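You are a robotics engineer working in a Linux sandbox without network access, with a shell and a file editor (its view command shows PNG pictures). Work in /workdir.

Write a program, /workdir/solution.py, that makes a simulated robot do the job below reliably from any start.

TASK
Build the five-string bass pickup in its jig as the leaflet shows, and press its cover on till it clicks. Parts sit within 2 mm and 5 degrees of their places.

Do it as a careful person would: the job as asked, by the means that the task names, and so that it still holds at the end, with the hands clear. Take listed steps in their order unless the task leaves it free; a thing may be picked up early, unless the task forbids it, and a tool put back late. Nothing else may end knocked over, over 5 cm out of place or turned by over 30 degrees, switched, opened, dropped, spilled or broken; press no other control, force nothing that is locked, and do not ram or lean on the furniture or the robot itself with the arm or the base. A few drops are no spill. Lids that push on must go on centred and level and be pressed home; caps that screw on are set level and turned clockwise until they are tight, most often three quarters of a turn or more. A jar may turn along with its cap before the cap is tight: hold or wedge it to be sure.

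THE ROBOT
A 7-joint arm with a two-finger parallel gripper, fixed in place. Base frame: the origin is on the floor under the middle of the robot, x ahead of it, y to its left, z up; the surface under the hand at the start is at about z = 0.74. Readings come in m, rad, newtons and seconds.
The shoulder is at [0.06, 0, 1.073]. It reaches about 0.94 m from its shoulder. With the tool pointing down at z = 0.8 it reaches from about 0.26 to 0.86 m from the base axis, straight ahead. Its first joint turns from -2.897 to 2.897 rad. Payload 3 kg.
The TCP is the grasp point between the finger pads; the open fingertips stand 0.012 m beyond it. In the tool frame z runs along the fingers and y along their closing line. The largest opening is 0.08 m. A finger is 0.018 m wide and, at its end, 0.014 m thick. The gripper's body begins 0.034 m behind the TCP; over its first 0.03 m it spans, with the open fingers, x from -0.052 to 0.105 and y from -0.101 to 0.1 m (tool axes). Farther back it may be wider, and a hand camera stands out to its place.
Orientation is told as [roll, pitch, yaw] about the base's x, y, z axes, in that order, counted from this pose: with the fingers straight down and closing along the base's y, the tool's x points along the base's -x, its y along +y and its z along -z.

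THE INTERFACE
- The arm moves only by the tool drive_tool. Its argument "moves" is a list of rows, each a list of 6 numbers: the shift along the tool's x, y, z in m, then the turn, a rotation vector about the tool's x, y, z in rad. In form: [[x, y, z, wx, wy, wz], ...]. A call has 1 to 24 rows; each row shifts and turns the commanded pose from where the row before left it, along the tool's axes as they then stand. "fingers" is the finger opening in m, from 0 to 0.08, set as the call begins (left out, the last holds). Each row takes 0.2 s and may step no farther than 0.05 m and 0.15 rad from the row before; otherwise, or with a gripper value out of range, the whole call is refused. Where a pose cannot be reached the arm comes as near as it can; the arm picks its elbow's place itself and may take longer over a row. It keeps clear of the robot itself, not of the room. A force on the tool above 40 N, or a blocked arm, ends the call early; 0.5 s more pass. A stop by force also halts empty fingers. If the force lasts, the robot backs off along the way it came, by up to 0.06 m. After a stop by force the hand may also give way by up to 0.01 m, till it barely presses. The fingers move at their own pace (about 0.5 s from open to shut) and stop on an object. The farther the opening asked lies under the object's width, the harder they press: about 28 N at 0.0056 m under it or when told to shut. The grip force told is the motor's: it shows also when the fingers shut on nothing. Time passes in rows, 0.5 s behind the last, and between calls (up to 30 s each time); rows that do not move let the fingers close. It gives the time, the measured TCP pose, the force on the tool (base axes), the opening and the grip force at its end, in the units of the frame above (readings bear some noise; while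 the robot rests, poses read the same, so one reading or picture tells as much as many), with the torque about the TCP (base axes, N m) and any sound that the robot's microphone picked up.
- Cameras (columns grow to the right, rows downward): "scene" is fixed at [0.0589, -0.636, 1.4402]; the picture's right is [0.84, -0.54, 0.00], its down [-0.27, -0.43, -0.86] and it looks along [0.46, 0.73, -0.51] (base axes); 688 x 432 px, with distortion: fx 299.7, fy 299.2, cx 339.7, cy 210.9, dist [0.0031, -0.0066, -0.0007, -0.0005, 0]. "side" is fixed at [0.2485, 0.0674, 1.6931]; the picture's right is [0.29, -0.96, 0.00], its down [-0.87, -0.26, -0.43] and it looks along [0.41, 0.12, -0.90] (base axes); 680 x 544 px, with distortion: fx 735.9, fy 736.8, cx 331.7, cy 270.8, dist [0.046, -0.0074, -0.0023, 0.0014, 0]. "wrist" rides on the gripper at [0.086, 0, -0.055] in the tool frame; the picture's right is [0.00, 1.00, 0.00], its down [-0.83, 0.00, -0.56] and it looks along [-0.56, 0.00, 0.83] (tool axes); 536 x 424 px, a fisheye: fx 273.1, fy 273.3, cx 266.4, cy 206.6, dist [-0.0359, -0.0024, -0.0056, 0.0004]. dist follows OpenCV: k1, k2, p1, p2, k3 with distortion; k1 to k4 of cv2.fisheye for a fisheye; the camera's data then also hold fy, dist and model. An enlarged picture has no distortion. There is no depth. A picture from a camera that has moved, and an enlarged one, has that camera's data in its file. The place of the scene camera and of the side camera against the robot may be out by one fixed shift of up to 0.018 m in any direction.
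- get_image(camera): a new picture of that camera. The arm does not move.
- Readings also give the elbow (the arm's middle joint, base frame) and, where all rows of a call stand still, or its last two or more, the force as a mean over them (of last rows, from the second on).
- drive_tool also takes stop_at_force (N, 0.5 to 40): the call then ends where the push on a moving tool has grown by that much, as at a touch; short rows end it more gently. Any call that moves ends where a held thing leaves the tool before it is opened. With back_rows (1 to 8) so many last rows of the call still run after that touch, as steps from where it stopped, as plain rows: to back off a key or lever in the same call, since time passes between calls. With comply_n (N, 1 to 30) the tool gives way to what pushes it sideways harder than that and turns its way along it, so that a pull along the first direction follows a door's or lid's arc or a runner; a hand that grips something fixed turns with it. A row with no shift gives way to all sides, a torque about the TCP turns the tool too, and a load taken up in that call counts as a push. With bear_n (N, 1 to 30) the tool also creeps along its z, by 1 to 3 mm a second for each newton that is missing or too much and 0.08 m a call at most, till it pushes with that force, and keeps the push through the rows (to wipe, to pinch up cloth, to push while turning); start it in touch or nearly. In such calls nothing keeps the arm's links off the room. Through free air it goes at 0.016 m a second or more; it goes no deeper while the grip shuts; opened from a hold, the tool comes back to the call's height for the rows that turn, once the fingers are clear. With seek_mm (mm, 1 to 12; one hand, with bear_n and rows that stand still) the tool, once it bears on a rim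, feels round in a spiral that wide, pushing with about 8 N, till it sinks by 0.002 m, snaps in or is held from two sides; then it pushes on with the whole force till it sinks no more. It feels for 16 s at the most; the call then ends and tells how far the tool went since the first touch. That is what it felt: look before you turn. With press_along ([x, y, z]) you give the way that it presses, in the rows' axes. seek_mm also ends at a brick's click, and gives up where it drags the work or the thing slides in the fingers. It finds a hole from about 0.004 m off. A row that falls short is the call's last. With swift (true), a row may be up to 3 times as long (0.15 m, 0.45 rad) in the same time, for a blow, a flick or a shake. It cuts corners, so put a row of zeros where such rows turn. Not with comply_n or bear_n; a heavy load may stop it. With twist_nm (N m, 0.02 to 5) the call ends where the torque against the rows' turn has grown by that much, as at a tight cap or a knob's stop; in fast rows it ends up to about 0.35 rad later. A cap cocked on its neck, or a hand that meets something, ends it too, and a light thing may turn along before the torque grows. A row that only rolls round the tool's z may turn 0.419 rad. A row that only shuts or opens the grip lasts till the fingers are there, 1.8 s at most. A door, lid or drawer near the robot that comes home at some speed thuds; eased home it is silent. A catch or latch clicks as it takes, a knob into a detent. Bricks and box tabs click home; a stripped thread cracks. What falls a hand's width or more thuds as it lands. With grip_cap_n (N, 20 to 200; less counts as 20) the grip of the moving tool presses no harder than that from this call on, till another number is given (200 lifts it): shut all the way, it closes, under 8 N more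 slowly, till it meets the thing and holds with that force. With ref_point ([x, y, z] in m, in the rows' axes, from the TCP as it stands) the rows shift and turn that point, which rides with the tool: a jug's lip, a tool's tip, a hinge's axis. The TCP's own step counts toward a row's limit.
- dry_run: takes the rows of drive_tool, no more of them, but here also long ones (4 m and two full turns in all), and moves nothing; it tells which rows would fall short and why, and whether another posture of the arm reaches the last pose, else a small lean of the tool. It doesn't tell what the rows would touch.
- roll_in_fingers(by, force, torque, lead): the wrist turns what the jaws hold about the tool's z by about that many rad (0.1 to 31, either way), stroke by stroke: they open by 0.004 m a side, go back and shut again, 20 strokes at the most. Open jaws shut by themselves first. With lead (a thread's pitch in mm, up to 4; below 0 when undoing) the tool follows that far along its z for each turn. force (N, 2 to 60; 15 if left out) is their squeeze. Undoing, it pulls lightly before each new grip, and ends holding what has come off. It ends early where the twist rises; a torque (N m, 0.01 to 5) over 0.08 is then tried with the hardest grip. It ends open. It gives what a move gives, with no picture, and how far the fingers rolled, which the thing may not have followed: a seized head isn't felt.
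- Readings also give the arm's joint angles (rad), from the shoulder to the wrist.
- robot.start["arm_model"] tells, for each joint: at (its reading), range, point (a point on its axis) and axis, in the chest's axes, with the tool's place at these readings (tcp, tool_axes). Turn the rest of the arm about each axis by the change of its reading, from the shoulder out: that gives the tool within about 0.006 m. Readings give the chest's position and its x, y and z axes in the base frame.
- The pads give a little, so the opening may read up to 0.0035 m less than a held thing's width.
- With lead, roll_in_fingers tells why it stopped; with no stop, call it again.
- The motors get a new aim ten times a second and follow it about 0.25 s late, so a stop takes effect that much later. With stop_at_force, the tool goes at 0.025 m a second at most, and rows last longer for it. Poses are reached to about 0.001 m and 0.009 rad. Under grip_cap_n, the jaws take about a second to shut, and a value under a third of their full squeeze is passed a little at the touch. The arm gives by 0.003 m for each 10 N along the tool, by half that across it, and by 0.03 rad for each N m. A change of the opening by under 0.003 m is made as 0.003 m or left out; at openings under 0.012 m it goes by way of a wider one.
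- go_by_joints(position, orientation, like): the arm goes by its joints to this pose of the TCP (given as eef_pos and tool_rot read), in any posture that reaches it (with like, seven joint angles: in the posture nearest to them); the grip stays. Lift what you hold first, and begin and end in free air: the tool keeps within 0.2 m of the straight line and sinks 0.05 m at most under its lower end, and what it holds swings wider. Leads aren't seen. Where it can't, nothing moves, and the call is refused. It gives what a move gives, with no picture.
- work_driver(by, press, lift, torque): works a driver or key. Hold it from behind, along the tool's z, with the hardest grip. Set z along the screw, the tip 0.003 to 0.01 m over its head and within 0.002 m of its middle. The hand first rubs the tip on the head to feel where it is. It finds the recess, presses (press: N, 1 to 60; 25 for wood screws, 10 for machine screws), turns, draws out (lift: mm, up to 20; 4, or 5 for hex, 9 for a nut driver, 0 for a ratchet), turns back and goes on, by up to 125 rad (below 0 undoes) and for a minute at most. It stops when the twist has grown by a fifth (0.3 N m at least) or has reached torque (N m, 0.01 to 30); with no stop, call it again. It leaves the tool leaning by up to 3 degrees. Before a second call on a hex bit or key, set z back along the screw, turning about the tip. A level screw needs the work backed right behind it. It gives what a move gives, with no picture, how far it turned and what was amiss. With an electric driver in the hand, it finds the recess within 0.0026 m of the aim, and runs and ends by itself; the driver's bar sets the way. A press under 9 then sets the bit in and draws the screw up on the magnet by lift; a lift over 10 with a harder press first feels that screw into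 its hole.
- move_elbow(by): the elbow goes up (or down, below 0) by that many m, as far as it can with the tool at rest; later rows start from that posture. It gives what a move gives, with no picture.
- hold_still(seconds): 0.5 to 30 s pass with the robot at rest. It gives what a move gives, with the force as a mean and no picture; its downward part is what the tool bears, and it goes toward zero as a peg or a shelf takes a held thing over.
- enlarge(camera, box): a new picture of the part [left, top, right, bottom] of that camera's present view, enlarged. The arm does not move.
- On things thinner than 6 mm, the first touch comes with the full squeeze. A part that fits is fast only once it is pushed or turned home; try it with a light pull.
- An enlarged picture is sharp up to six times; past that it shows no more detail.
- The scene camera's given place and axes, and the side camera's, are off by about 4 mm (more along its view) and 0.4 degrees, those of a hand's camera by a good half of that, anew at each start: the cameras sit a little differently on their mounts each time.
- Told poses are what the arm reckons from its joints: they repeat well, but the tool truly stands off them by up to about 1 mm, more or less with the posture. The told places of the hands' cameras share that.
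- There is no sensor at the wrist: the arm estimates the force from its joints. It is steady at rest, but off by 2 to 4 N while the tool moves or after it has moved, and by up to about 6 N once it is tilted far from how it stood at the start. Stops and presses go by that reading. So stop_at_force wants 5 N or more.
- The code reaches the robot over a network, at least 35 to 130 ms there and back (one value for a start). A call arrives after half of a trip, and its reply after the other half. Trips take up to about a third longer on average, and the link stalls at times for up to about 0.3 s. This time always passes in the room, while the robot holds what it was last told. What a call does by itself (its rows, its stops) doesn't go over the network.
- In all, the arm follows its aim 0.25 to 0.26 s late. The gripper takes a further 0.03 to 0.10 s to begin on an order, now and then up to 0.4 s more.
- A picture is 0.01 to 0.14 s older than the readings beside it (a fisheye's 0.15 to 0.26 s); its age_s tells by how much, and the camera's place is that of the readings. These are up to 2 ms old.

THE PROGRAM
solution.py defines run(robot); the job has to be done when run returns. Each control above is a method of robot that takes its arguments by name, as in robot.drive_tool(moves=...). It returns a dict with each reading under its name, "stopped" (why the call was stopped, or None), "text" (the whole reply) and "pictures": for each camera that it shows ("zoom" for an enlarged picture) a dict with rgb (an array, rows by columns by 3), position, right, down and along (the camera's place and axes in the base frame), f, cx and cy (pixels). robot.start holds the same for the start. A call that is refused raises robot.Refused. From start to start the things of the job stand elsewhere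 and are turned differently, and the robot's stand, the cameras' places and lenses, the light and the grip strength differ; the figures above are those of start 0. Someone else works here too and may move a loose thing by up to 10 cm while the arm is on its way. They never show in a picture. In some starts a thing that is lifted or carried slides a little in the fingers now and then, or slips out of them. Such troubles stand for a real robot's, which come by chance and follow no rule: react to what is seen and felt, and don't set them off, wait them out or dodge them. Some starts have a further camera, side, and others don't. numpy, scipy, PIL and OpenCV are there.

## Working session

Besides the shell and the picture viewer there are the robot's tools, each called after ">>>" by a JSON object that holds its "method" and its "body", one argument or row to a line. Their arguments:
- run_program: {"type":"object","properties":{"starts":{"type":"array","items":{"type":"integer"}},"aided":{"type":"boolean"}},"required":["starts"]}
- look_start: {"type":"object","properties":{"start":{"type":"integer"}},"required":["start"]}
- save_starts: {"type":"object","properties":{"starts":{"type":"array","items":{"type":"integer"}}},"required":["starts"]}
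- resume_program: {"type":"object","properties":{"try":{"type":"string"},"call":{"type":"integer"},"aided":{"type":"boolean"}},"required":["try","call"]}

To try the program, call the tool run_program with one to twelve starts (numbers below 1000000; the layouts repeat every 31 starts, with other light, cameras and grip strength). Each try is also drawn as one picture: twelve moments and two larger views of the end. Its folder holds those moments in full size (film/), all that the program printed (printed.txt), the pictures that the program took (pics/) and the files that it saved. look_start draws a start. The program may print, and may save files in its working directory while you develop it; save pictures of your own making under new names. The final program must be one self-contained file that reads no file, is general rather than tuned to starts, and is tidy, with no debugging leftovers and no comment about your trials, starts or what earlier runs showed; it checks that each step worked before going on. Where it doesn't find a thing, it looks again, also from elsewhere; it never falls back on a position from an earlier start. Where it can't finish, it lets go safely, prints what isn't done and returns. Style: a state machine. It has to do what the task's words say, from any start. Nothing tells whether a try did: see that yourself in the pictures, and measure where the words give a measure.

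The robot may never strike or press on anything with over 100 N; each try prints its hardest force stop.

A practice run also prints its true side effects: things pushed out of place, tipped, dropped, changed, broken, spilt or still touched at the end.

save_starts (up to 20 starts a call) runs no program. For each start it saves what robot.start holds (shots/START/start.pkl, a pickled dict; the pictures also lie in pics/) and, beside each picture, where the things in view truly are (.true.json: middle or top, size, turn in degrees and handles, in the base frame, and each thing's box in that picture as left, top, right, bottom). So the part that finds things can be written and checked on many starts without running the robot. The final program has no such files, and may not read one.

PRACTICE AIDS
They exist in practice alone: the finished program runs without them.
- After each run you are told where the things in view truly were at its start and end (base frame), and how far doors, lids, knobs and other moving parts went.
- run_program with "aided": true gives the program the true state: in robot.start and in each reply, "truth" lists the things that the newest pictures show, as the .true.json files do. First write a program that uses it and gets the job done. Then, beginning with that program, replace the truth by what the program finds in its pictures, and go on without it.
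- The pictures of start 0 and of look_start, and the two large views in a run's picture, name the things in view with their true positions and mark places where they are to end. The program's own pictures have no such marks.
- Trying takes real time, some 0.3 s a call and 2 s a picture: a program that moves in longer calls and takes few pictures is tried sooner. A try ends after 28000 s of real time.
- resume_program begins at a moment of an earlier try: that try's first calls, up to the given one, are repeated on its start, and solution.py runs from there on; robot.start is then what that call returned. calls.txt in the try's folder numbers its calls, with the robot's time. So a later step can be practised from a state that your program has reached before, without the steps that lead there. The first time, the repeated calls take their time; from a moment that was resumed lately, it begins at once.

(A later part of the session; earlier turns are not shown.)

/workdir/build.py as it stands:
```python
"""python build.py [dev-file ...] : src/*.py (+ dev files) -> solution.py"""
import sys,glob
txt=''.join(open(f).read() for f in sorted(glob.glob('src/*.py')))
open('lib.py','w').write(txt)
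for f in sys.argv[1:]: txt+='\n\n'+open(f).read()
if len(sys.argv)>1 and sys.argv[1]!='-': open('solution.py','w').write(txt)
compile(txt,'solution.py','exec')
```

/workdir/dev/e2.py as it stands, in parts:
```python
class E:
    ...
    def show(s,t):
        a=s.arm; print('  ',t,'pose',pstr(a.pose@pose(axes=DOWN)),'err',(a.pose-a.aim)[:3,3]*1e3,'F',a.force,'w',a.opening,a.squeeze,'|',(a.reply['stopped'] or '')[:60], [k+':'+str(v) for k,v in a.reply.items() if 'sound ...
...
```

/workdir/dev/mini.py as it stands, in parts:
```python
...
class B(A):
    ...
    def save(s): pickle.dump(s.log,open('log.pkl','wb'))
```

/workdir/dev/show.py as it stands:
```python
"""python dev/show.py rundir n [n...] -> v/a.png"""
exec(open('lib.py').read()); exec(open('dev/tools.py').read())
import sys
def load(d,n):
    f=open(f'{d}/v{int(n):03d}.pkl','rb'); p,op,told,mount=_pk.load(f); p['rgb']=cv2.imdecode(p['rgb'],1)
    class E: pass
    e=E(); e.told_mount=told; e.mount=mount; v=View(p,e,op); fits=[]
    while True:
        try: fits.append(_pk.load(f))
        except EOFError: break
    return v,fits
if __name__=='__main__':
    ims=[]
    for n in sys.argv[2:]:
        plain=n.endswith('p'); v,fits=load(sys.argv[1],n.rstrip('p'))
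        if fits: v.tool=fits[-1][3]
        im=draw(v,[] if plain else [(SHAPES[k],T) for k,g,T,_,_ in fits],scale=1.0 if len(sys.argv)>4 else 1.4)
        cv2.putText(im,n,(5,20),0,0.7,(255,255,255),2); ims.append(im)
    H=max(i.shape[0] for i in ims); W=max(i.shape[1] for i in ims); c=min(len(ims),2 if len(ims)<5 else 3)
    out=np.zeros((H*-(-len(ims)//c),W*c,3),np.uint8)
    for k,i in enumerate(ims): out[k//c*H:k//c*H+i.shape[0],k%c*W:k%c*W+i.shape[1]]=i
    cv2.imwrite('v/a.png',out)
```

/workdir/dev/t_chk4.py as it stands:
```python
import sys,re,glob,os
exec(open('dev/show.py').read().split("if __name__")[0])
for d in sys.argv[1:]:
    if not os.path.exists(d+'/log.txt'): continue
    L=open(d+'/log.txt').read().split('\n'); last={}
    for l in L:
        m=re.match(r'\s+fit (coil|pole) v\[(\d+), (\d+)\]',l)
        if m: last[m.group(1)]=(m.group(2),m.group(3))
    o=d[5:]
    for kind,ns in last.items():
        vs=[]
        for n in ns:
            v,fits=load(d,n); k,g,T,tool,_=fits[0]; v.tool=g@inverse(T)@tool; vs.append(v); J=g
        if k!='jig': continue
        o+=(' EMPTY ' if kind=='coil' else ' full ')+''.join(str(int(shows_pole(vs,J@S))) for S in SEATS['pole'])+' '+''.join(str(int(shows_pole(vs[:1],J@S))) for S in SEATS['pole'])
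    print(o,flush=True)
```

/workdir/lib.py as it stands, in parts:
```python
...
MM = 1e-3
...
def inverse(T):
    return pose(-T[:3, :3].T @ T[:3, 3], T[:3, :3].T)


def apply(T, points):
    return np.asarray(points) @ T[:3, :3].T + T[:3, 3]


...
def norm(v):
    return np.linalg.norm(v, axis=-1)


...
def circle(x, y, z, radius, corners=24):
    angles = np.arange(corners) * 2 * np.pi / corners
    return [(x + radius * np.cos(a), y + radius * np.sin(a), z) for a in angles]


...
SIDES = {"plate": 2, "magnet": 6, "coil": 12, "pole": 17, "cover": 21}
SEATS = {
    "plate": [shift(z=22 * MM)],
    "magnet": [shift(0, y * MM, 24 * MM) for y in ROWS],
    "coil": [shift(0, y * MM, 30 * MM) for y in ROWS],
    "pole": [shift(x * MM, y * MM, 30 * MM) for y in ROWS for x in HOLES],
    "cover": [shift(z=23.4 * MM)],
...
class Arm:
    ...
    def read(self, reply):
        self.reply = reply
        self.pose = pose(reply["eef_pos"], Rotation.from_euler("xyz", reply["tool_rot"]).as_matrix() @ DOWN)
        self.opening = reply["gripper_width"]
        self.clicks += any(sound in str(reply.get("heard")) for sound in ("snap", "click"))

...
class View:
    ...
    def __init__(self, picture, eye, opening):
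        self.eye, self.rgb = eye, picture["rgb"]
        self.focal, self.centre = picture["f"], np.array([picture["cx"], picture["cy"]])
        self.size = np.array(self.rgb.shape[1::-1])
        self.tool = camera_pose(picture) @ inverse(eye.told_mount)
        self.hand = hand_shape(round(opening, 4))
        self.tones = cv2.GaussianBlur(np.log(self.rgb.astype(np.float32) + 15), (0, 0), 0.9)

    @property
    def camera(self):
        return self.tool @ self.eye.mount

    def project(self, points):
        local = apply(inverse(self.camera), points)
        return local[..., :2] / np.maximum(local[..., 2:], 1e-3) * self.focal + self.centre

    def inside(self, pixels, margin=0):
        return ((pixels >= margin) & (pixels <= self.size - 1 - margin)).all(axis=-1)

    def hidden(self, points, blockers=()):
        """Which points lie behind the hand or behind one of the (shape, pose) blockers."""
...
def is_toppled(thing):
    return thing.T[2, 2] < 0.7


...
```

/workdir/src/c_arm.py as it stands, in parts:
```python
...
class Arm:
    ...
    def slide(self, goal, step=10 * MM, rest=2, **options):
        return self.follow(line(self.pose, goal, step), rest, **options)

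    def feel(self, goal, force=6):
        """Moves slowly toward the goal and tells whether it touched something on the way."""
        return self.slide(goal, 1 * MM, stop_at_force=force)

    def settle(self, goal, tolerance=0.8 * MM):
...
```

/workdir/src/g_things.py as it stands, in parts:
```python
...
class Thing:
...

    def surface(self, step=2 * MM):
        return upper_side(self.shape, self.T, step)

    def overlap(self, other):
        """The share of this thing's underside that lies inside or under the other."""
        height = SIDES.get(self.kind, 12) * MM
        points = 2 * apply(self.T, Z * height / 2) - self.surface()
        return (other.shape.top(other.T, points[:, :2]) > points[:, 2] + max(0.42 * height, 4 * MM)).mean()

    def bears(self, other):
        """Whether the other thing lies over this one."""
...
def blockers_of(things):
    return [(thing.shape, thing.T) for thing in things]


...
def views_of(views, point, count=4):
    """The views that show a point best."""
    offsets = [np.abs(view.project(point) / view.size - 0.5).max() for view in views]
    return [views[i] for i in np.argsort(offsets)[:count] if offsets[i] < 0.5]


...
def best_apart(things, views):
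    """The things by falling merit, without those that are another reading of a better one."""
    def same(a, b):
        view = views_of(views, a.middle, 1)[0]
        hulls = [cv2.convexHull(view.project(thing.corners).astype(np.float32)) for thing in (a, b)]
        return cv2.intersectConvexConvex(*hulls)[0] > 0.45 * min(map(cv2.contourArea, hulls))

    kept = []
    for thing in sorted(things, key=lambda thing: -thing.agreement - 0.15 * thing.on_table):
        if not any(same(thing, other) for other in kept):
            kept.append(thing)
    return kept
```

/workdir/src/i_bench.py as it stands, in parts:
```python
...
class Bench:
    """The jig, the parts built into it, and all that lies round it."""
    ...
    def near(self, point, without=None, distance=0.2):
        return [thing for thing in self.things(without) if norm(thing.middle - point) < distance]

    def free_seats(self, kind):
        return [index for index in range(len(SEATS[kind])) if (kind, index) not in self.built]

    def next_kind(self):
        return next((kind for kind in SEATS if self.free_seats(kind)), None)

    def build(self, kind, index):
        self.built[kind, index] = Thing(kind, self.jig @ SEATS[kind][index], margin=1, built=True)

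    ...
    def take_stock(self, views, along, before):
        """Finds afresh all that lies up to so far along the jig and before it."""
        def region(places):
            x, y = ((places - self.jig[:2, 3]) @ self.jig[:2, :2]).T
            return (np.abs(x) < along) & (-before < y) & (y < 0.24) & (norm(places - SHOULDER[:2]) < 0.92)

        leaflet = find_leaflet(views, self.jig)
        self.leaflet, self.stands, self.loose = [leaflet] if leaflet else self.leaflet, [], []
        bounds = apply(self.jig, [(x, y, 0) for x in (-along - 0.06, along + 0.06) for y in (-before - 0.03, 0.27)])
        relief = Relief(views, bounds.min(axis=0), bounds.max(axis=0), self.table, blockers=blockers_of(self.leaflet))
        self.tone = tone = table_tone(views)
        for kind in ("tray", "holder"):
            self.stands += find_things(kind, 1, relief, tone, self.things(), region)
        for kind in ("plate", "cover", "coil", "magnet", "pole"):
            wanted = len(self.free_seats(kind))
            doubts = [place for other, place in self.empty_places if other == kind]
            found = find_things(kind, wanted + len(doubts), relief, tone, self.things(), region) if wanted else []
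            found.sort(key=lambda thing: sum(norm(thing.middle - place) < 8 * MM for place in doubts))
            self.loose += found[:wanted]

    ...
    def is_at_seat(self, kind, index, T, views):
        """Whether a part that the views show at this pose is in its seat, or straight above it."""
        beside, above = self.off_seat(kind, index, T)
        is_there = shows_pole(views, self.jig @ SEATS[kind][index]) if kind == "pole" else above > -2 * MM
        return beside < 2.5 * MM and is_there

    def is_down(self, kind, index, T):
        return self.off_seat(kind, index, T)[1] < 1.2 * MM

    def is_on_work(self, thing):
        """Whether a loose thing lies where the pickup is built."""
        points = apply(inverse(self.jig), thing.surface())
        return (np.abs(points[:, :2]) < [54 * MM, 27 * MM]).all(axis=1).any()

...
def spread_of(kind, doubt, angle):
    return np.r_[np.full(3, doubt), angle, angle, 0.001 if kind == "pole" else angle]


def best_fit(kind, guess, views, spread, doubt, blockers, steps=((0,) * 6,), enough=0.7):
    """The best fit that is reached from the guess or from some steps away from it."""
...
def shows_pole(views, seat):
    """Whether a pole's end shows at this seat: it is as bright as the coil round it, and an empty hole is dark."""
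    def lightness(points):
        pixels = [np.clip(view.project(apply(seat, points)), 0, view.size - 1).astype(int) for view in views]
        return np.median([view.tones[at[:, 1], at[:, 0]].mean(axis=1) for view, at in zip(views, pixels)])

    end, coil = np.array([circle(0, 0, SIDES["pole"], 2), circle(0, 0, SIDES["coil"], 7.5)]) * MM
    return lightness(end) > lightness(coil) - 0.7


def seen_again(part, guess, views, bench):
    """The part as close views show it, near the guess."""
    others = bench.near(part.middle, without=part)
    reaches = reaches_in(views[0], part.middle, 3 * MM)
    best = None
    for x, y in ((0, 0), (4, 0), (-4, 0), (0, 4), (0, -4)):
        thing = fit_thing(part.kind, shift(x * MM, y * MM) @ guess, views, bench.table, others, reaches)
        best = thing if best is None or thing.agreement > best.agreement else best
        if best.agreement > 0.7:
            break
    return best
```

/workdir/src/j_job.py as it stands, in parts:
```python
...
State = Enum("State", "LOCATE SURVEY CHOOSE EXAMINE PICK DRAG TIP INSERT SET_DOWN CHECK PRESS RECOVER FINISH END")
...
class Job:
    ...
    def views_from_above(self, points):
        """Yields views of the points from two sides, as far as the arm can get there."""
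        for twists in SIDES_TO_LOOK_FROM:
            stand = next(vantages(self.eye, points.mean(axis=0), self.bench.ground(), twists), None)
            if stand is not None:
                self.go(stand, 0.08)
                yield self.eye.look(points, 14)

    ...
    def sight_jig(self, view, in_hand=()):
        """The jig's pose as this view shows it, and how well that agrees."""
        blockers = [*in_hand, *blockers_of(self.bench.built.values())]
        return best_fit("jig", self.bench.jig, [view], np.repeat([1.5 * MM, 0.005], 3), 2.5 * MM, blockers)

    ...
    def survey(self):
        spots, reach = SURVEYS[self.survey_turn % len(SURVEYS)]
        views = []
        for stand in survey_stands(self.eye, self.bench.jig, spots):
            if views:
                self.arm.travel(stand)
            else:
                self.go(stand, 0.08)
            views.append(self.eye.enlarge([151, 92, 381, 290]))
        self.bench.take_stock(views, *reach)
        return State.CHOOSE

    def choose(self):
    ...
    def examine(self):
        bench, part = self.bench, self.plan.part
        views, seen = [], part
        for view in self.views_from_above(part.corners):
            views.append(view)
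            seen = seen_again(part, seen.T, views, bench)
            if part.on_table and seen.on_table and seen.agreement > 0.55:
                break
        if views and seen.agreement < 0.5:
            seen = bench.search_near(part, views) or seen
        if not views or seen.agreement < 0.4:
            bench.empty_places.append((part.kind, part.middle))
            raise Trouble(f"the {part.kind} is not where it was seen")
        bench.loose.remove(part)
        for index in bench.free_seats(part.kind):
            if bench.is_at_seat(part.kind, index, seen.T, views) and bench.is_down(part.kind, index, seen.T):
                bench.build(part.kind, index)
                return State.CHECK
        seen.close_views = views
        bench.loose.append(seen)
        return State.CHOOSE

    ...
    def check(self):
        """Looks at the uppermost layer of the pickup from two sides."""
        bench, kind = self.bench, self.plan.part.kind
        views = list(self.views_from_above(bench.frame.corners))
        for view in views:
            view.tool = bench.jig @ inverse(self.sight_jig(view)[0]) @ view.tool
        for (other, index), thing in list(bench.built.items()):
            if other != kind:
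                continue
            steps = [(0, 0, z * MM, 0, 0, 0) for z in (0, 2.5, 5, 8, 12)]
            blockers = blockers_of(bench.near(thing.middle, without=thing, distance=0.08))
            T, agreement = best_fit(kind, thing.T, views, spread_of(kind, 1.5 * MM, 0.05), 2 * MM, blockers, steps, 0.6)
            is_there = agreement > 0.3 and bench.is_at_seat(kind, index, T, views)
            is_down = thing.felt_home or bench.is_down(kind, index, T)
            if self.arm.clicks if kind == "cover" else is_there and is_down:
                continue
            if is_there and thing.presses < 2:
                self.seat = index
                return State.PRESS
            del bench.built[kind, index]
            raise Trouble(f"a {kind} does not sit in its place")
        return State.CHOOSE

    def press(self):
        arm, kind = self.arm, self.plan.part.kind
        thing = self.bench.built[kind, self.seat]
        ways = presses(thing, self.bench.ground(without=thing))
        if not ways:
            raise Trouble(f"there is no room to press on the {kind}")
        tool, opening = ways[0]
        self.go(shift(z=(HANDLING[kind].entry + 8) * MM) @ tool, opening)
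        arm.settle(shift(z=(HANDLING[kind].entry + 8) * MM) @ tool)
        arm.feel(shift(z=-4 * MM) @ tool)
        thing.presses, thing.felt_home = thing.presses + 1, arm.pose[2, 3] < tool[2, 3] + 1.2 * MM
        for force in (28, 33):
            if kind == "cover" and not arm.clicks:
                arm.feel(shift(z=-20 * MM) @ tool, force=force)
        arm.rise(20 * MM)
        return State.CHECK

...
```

View /workdir/v/a.png

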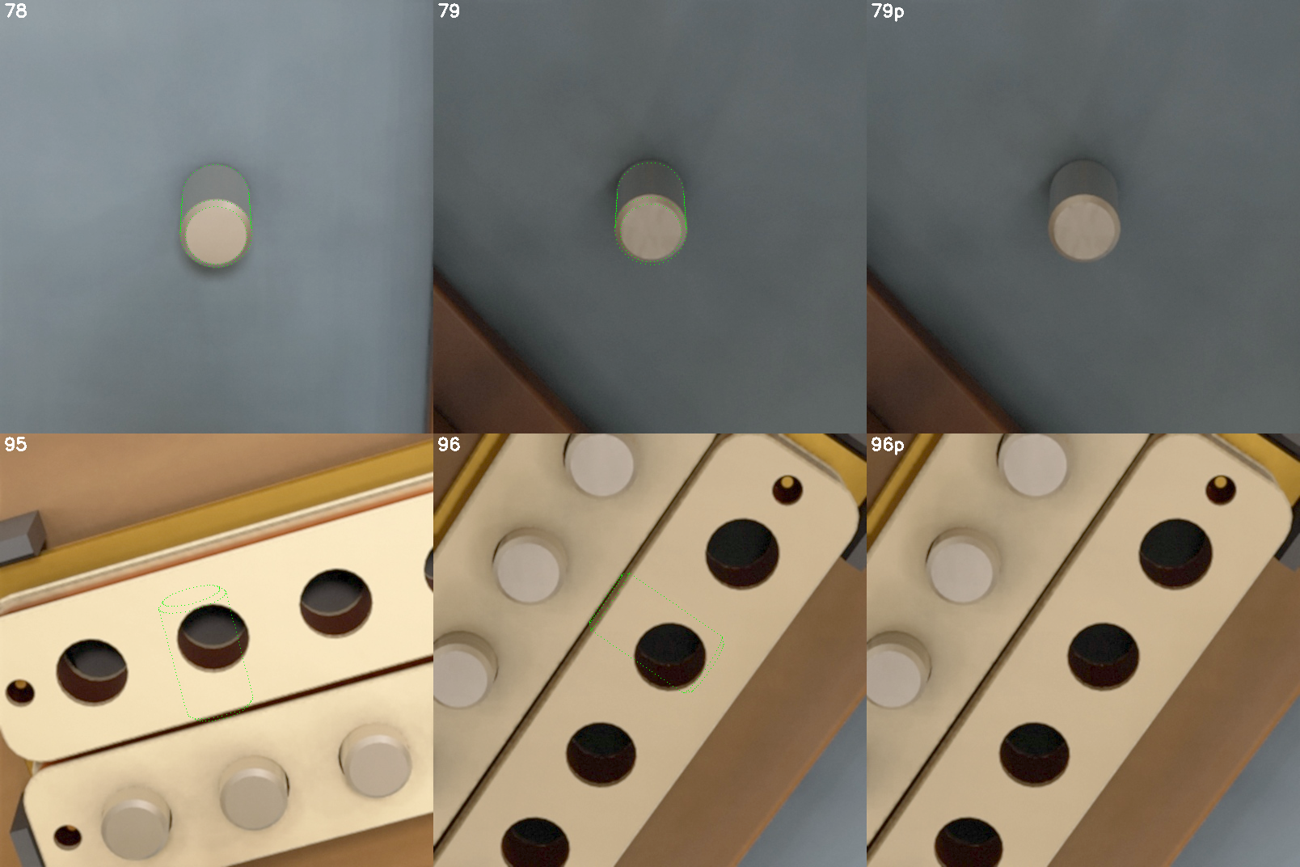

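```bash
cd /workdir; cat > dev/t_ex.py <<'E'
import sys,re,glob,os
exec(open('dev/show.py').read().split("if __name__")[0])
def contrast(views,T):
    top=np.array(circle(0,0,17,3))*MM; ring=np.array(circle(0,0,17,7))*MM; out=[]
    for v in views:
        a,b=[v.tones[u[:,1],u[:,0]].mean(axis=1) for u in (np.clip(v.project(apply(T,P)),0,v.size-1).astype(int) for P in (top,ring))]
        out.append(np.percentile(a-b,20))
    return np.round(out,2)
allq=[]
for d in sorted(glob.glob('runs/02[3-9]*')+glob.glob('runs/03*')):
    if not os.path.exists(d+'/log.txt'): continue
    blocks=open(d+'/log.txt').read().split('\n== ')
    for b in blocks:
        if not b.startswith('examine'): continue
        m=re.findall(r'seen pole v(\d+) \[.*\] (\S+) (True|False) tilt (\S+)',b)
        if not m: continue
        q=float(m[-1][1]); allq.append((q,len(m)))
        if q<0.47 or m[-1][2]=='False' or float(m[-1][3])>5:
            vs=[load(d,x[0]) for x in m]; T=vs[-1][1][0][2]
            print(d[5:],[(x[0],x[1]) for x in m],m[-1][2:],np.round(T[:3,3]*1e3),contrast([v for v,_ in vs],T),'TROUBLE' in b)
print(len(allq),np.percentile([q for q,n in allq],[5,10,25,50]),np.mean([n for q,n in allq]))
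E
python dev/t_ex.py
```

```text
023_start180 [('134', '0.84'), ('135', '0.70')] ('False', '0.4') [ 539. -350.  748.] [0.81 0.92] False
027_start190 [('145', '0.43'), ('146', '0.45')] ('False', '0.1') [596. 303. 771.] [-0.17  0.07] False
027_start190 [('171', '0.15'), ('172', '0.14')] ('True', '0.0') [860.   2. 740.] [ 0.03 -0.41] True
027_start190 [('197', '0.19'), ('198', '0.43')] ('False', '84.6') [602. 313. 778.] [-0.15 -0.3 ] False
027_start190 [('214', '0.27'), ('215', '0.15')] ('False', '0.3') [567. 326. 784.] [-0.2  -0.02] True
027_start190 [('231', '0.32'), ('232', '0.19')] ('False', '0.2') [597. 303. 776.] [-0.16 -0.18] True
027_start190 [('248', '0.27'), ('249', '0.48')] ('False', '85.7') [568. 348. 778.] [-0.07 -0.25] False
027_start190 [('274', '0.29'), ('275', '0.38')] ('False', '80.1') [594. 321. 779.] [-0.26 -0.21] True
027_start199 [('116', '0.46'), ('117', '0.29')] ('False', '0.2') [379. 556. 778.] [-0.16  0.16] True
027_start199 [('133', '0.61'), ('134', '0.38')] ('False', '0.2') [400. 503. 773.] [-0.33 -2.11] True
027_start199 [('178', '0.64')] ('True', '90.0') [389. 418. 745.] [0.06] False
027_start199 [('195', '0.62')] ('True', '90.0') [373. 421. 745.] [-0.12] False
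027_start199 [('197', '0.65')] ('True', '90.0') [302. 363. 745.] [-0.19] False
031_start232 [('78', '0.55'), ('79', '0.40')] ('True', '0.0') [316. 545. 741.] [0.37 0.57] True
031_start232 [('95', '0.40'), ('96', '0.43')] ('False', '84.3') [464. 453. 779.] [-0.   -0.02] False
031_start232 [('133', '0.12'), ('134', '0.12')] ('True', '0.0') [720. 145. 741.] [-0.01 -0.31] True
031_start232 [('159', '0.11'), ('160', '0.10')] ('True', '0.0') [729. 137. 741.] [-0.26  0.  ] True
031_start232 [('185', '0.26'), ('186', '0.38')] ('False', '83.8') [494. 455. 777.] [-0.06 -0.2 ] True
031_start232 [('211', '0.26'), ('212', '0.26')] ('False', '60.1') [506. 449. 776.] [-0.64 -0.66] True
031_start232 [('237', '0.24'), ('238', '0.16')] ('True', '0.0') [735. 165. 741.] [0. 0.] True
031_start232 [('263', '0.36'), ('264', '0.49')] ('False', '82.5') [440. 477. 778.] [-0.05 -0.14] False
457 [0.59 0.63 0.68 0.73] 1.0415754923413567
```

```bash
cd /workdir; python - <<'E'
def sub(path, old, new):
    t=open(path).read(); assert t.count(old)==1,(path,old,t.count(old)); open(path,'w').write(t.replace(old,new))
sub('src/g_things.py','''        points = 2 * apply(self.T, Z * height / 2) - self.surface()
        return (other.shape.top(other.T, points[:, :2]) > points[:, 2] + max(0.42 * height, 4 * MM)).mean()
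''','''        points = 2 * apply(self.T, Z * height / 2) - self.surface()
        allowance = 2 * MM if self.kind == "pole" else max(0.42 * height, 4 * MM)
        return (other.shape.top(other.T, points[:, :2]) > points[:, 2] + allowance).mean()
''')
sub('src/g_things.py','''    def surface(self, step''','''    @property
    def merit(self):
        return self.agreement + 0.15 * self.on_table

    def surface(self, step''')
sub('src/g_things.py','''key=lambda thing: -thing.agreement - 0.15 * thing.on_table):''','''key=lambda thing: -thing.merit):''')
sub('src/i_bench.py','''            found.sort(key=lambda thing: sum(norm(thing.middle - place) < 8 * MM for place in doubts))
''','''            found.sort(key=lambda thing: sum(0.12 for at in doubts if norm(thing.middle - at) < 8 * MM) - thing.merit)
''')
sub('src/i_bench.py','''    def build(self, kind, index):''','''    def last_kind(self):
        return list(self.built.values())[-1].kind

    def build(self, kind, index):''')
sub('src/i_bench.py','''    def is_on_work(''','''    def sight_at_seat(self, kind, index, views):
        """The pose of the part that the views show in this seat or straight above it; None if they show none."""
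        seat = self.jig @ SEATS[kind][index]
        steps = [(0, 0, z * MM, 0, 0, 0) for z in (0, 2.5, 5, 8, 12)]
        blockers = blockers_of(self.near(seat[:3, 3], without=self.built.get((kind, index)), distance=0.08))
        T, agreement = best_fit(kind, seat, views, spread_of(kind, 1.5 * MM, 0.05), 2 * MM, blockers, steps, 0.6)
        return T if agreement > 0.3 and self.is_at_seat(kind, index, T, views) else None

    def note_poles_in_holes(self, views):
        """Counts poles as built that show in holes thought to be empty. Tells whether there were any."""
        views = views_of(views, self.frame.middle)
        free = self.free_seats("pole") if views and self.next_kind() == "pole" else []
        filled = [index for index in free if self.sight_at_seat("pole", index, views) is not None]
        for index in filled:
            self.build("pole", index)
        return bool(filled)

    def is_on_work(''')
sub('src/i_bench.py','''    end, coil = np.array([circle(0, 0, SIDES["pole"], 2), circle(0, 0, SIDES["coil"], 7.5)]) * MM
''','''    end, coil = np.array([circle(0, 0, SIDES["coil"] + 2.5, 2), circle(0, 0, SIDES["coil"], 7.5)]) * MM
''')
sub('src/i_bench.py','''def seen_again(''','''def is_borne_out(thing):
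    """Whether close views agree well enough with a thing.

    A pole's plain sides may fade into the table, whereas the work is full of round edges that mimic one."""
    if thing.kind == "pole":
        return thing.agreement > (0.3 if thing.on_table else 0.55)
    return thing.agreement > 0.4


def seen_again(''')
sub('src/j_job.py','''        if not views or seen.agreement < 0.4:
''','''        if not views or not is_borne_out(seen):
''')
sub('src/j_job.py','''        self.bench.take_stock(views, *reach)
        return State.CHOOSE
''','''        has_grown = self.bench.note_poles_in_holes(views)
        self.bench.take_stock(views, *reach)
        return State.CHECK if has_grown else State.CHOOSE
''')
t=open('src/j_job.py').read()
a=t.index('        bench, kind = self.bench, self.plan.part.kind\n        views = list(self.views_from_above(bench.frame'); b=t.index('            del bench.built[kind, index]')
t=t[:a]+'''        bench, kind = self.bench, self.bench.last_kind()
        views = list(self.views_from_above(bench.frame.corners))
        for view in views:
            view.tool = bench.jig @ inverse(self.sight_jig(view)[0]) @ view.tool
        for index in [index for other, index in bench.built if other == kind]:
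            thing, T = bench.built[kind, index], bench.sight_at_seat(kind, index, views)
            is_home = T is not None and (thing.felt_home or bench.is_down(kind, index, T))
            if self.arm.clicks if kind == "cover" else is_home:
                continue
            if T is not None and thing.presses < 2:
                self.seat = index
                return State.PRESS
'''+t[b:]
t=t.replace('''        arm, kind = self.arm, self.plan.part.kind
        thing = self.bench.built[kind, self.seat]''','''        arm, kind = self.arm, self.bench.last_kind()
        thing = self.bench.built[kind, self.seat]''')
open('src/j_job.py','w').write(t)
E
python build.py; python dev/t_chk4.py runs/027* runs/030* | cut -c1-100; cat > dev/t_surv.py <<'E'
import sys,re,time
exec(open('dev/show.py').read().split("if __name__")[0])
def case(d,first,last,npoles,reach=(0.4,0.3)):
    cal=_pk.load(open(d+'/cal.pkl','rb')); bench=Bench(cal['jig'])
    for k,n in (('plate',1),('magnet',2),('coil',2),('pole',npoles)):
        for i in range(n): bench.build(k,i)
    svs=[load(d,n)[0] for n in range(first,last+1)]
    t0=time.time(); g=bench.note_poles_in_holes(svs); t1=time.time()-t0
    bench.take_stock(svs,*reach)
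    print(d[5:],first,npoles,g,f'{t1:.1f}s',bench.free_seats('pole'),[(np.round(t.middle*1e3),round(float(t.agreement),2),t.on_table) for t in bench.loose if t.kind=='pole' and not (t.on_table and t.agreement>0.52 and not is_toppled(t))],sum(t.kind=='pole' for t in bench.loose),flush=True)
if __name__=='__main__':
    D='runs/031_start232'
    case(D,80,94,6); case(D,80,94,2); case(D,161,184,9,(0.5,0.38)); case(D,239,262,9,(0.5,0.38))
    case('runs/027_start199',101,115,2); case('runs/027_start199',101,115,0); case('runs/027_start199',118,132,2)
    case('runs/027_start190',130,144,0)
E
python dev/t_surv.py
```

```text
027_start190 EMPTY 0000000000 0000000000 full 1111111111 1111111111
027_start193 EMPTY 0000000000 0000000000 full 1111111111 1111111111
027_start194 EMPTY 0000000000 0000000000 full 1111111111 1111111111
027_start197 EMPTY 0000000000 0000000000 full 1111111111 1111111111
027_start199 EMPTY 0000000000 0000000000 full 1111111111 1111111111
027_start206 EMPTY 0000000000 0000000000 full 1111111111 1111111111
030_start221 EMPTY 0000000000 0000000000 full 1111111111 1111111111
030_start223 EMPTY 0000000000 0000000000 full 1111111111 1111111111
030_start224 EMPTY 0000000000 0000000000 full 1111111111 1111111111
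030_start225 EMPTY 0000000000 0000000000 full 1111111111 1111111111
030_start226 EMPTY 0000000000 0000000000 full 1111111111 1111111111
030_start227 EMPTY 0000000000 0000000000 full 1111111111 1111111111
031_start232 80 6 False 0.5s [6, 7, 8, 9] [] 4
031_start232 80 2 True 0.8s [6, 7, 8, 9] [] 4
031_start232 161 9 False 0.3s [9] [] 1
031_start232 239 9 False 0.3s [9] [] 1
027_start199 101 2 False 0.9s [2, 3, 4, 5, 6, 7, 8, 9] [(array([390., 426., 745.]), 0.6, True)] 8
027_start199 101 0 True 1.1s [2, 3, 4, 5, 6, 7, 8, 9] [(array([390., 426., 745.]), 0.6, True)] 8
027_start199 118 2 False 0.3s [2, 3, 4, 5, 6, 7, 8, 9] [(array([390., 426., 745.]), 0.55, True)] 8
027_start190 130 0 True 0.4s [] [] 0
```

```bash
cd /workdir; sed -n '/== choose call11[0-9]/,/call35[0-9]/p' runs/031_start229/log.txt | grep -v -E "^    (pole|tray|holder|leaflet|cover|coil)|== choose|fingers|== recover" | cut -c1-215 | head -48; grep -B9 "TROUBLE the fingers met" runs/031_start228/log.txt | cut -c1-130
```

```text
    EXAMINE None magnet [554.38 699.31 742.64] 0.1s
== examine call117 t201 magnet
      seen magnet v37 [-0.05  0.05 -0.  ] 0.80 True tilt 0.0
    DRAG None magnet [554.33 699.36 742.64] 2.7s
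== drag call121 t208 magnet
      fit magnet v[38] [-0.34  0.16 -0.81] [-0.    0.   -0.18] 0.68
      feel 6 True left [-0.73 -0.98 -5.54] F [-1.4 -1.  -0.9]
      EXTRA {'stopped in row 19': 'the force on the tool passed its limit at 40 N (the readings are from after the stop); the commanded pose is now the measured one'} [-1.6, -0.4, -1.6] [598.5 597.5 754.7]
   TROUBLE stopped in row 19: the force on the tool passed its limit at 40 N (the readings are from after the stop); the commanded pose is now the measured one
== survey call131 t239 magnet
    magnet [591.94 628.1  742.64] 0.85 True 
    EXAMINE None magnet [591.94 628.1  742.64] 0.1s
== examine call164 t278 magnet
      seen magnet v54 [-0.75  0.07  0.  ] 0.71 True tilt 0.0
    DRAG None magnet [591.19 628.16 742.64] 0.7s
== drag call168 t304 magnet
      fit magnet v[55] [-0.25 -0.39 -0.7 ] [-0.01  0.    0.18] 0.80
      feel 6 False left [-1.56 -0.95 -4.99] F [-1.5 -2.1  5.4]
   TROUBLE the magnet was not felt
== survey call175 t319 magnet
    magnet [595.11 627.87 742.64] 0.87 True 
    EXAMINE None magnet [595.11 627.87 742.64] 0.1s
== examine call207 t355 magnet
      seen magnet v71 [-0.22  0.09  0.  ] 0.71 True tilt 0.0
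    DRAG None magnet [594.89 627.96 742.64] 0.8s
== drag call211 t381 magnet
      fit magnet v[72] [-0.24 -0.8  -0.85] [-0.01  0.    0.08] 0.83
      feel 6 False left [-0.25  0.63 -4.59] F [-2.1 -2.4  5.2]
   TROUBLE the magnet was not felt
== survey call218 t396 magnet
    magnet [598.89 627.18 742.64] 0.89 True 
    EXAMINE None magnet [598.89 627.18 742.64] 0.1s
== examine call250 t432 magnet
      seen magnet v88 [-0.4   0.15  0.  ] 0.72 True tilt 0.0
    DRAG None magnet [598.49 627.32 742.64] 0.8s
== drag call254 t460 magnet
      fit magnet v[89] [-0.3  -0.13 -1.14] [-0.01  0.    0.1 ] 0.76
      feel 6 True left [ 0.27  0.48 -4.89] F [ 0.3 -0.1 -1.6]
== survey call262 t478 magnet
    magnet [595.48 593.93 742.64] 0.83 True 
    EXAMINE None magnet [595.48 593.93 742.64] 0.1s
== examine call294 t513 magnet
      seen magnet v105 [-0.14  0.02  0.  ] 0.75 True tilt 0.0
    DRAG None magnet [595.35 593.95 742.64] 0.5s
== drag call298 t539 magnet
      fit magnet v[106] [-0.15 -0.09 -0.85] [-0.    0.    0.04] 0.81
      feel 6 True left [-0.31  0.43 -5.04] F [-1.5  0.6  0.9]
== survey call306 t554 magnet
      seen magnet v45 [ 0.28  0.33 -1.4 ] 0.80 False tilt 16.8
      seen magnet v46 [-0.02 -0.14  0.04] 0.64 False tilt 16.8
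== choose call126 t217 magnet
    PICK State.INSERT magnet [505.16 433.07 752.53] 0.0s
    held [ 0.   0.  13.8] rot [0. 0. 0.] open 26
== pick call126 t217 magnet
      fit magnet v[47] [ 0.99  0.42 -1.71] [ 0.1  -1.57  0.02] 0.71
      fit magnet v[45, 46, 47] [-0.97 -0.51  1.51] [-4.61  0.72  0.06] 0.47
      feel 6 True left [-0.45  0.66 -2.18] F [0.1 0.6 2.7]
   TROUBLE the fingers met something on their way to the magnet
```

```bash
cd /workdir; python dev/show.py runs/031_start229 38p 55p 72p 54p 89p 106p; python -c "
from PIL import Image; i=Image.open('/workdir/v/a.png'); i.thumbnail((1200,900)); i.save('/workdir/v/a.png')"; sed -n '/== survey call131/,/== choose/p' runs/031_start229/log.txt | cut -c1-70 | head -8; grep -E "^ *(12[6-9]|17[2-4])\b" runs/031_start229/calls.txt | cut -c1-220
```

```text
== survey call131 t239 magnet
    tray [433.73 631.19 747.14] 0.77 True 
    holder [638.79 313.05 745.94] 0.92 True 
    leaflet [754.22 657.71 870.52] 1.00 False toppled
    cover [532.19 180.17 750.14] 0.75 True 
    coil [347.21 680.11 745.64] 0.76 True 
    coil [446.37 484.26 759.24] 0.77 False 
    magnet [591.94 628.1  742.64] 0.85 True 
126 226.2 s drive_tool
127 228.1 s drive_tool
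128 233.5 s drive_tool
129 237.9 s drive_tool
172 315.0 s drive_tool
173 317.2 s drive_tool
174 318.9 s drive_tool
```

View /workdir/v/a.png

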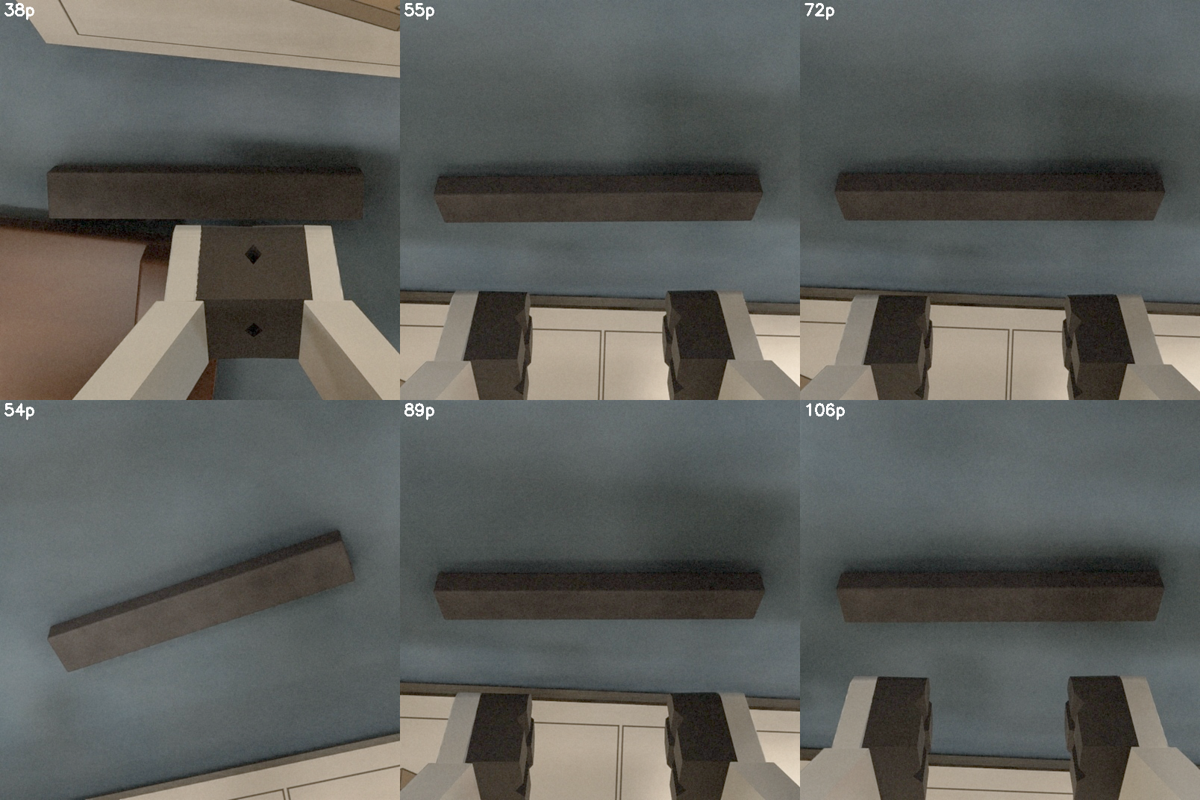

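```bash
cd /workdir; python - <<'E'
def sub(path, old, new):
    t=open(path).read(); assert t.count(old)==1,(path,old,t.count(old)); open(path,'w').write(t.replace(old,new))
sub('src/c_arm.py','''        """Moves slowly toward the goal and tells whether it touched something on the way."""
        return self.slide(goal, 1 * MM, stop_at_force=force)
''','''        """Moves slowly toward the goal and tells whether something stopped it on the way."""
        return self.slide(goal, 1 * MM, stop_at_force=force) or norm((goal - self.pose)[:3, 3]) > 3 * MM
''')
E
python build.py dev/tools.py dev/trace.py; awk 'length>120{print FILENAME":"FNR": "length}' src/*.py
```

```text
(no output)
```

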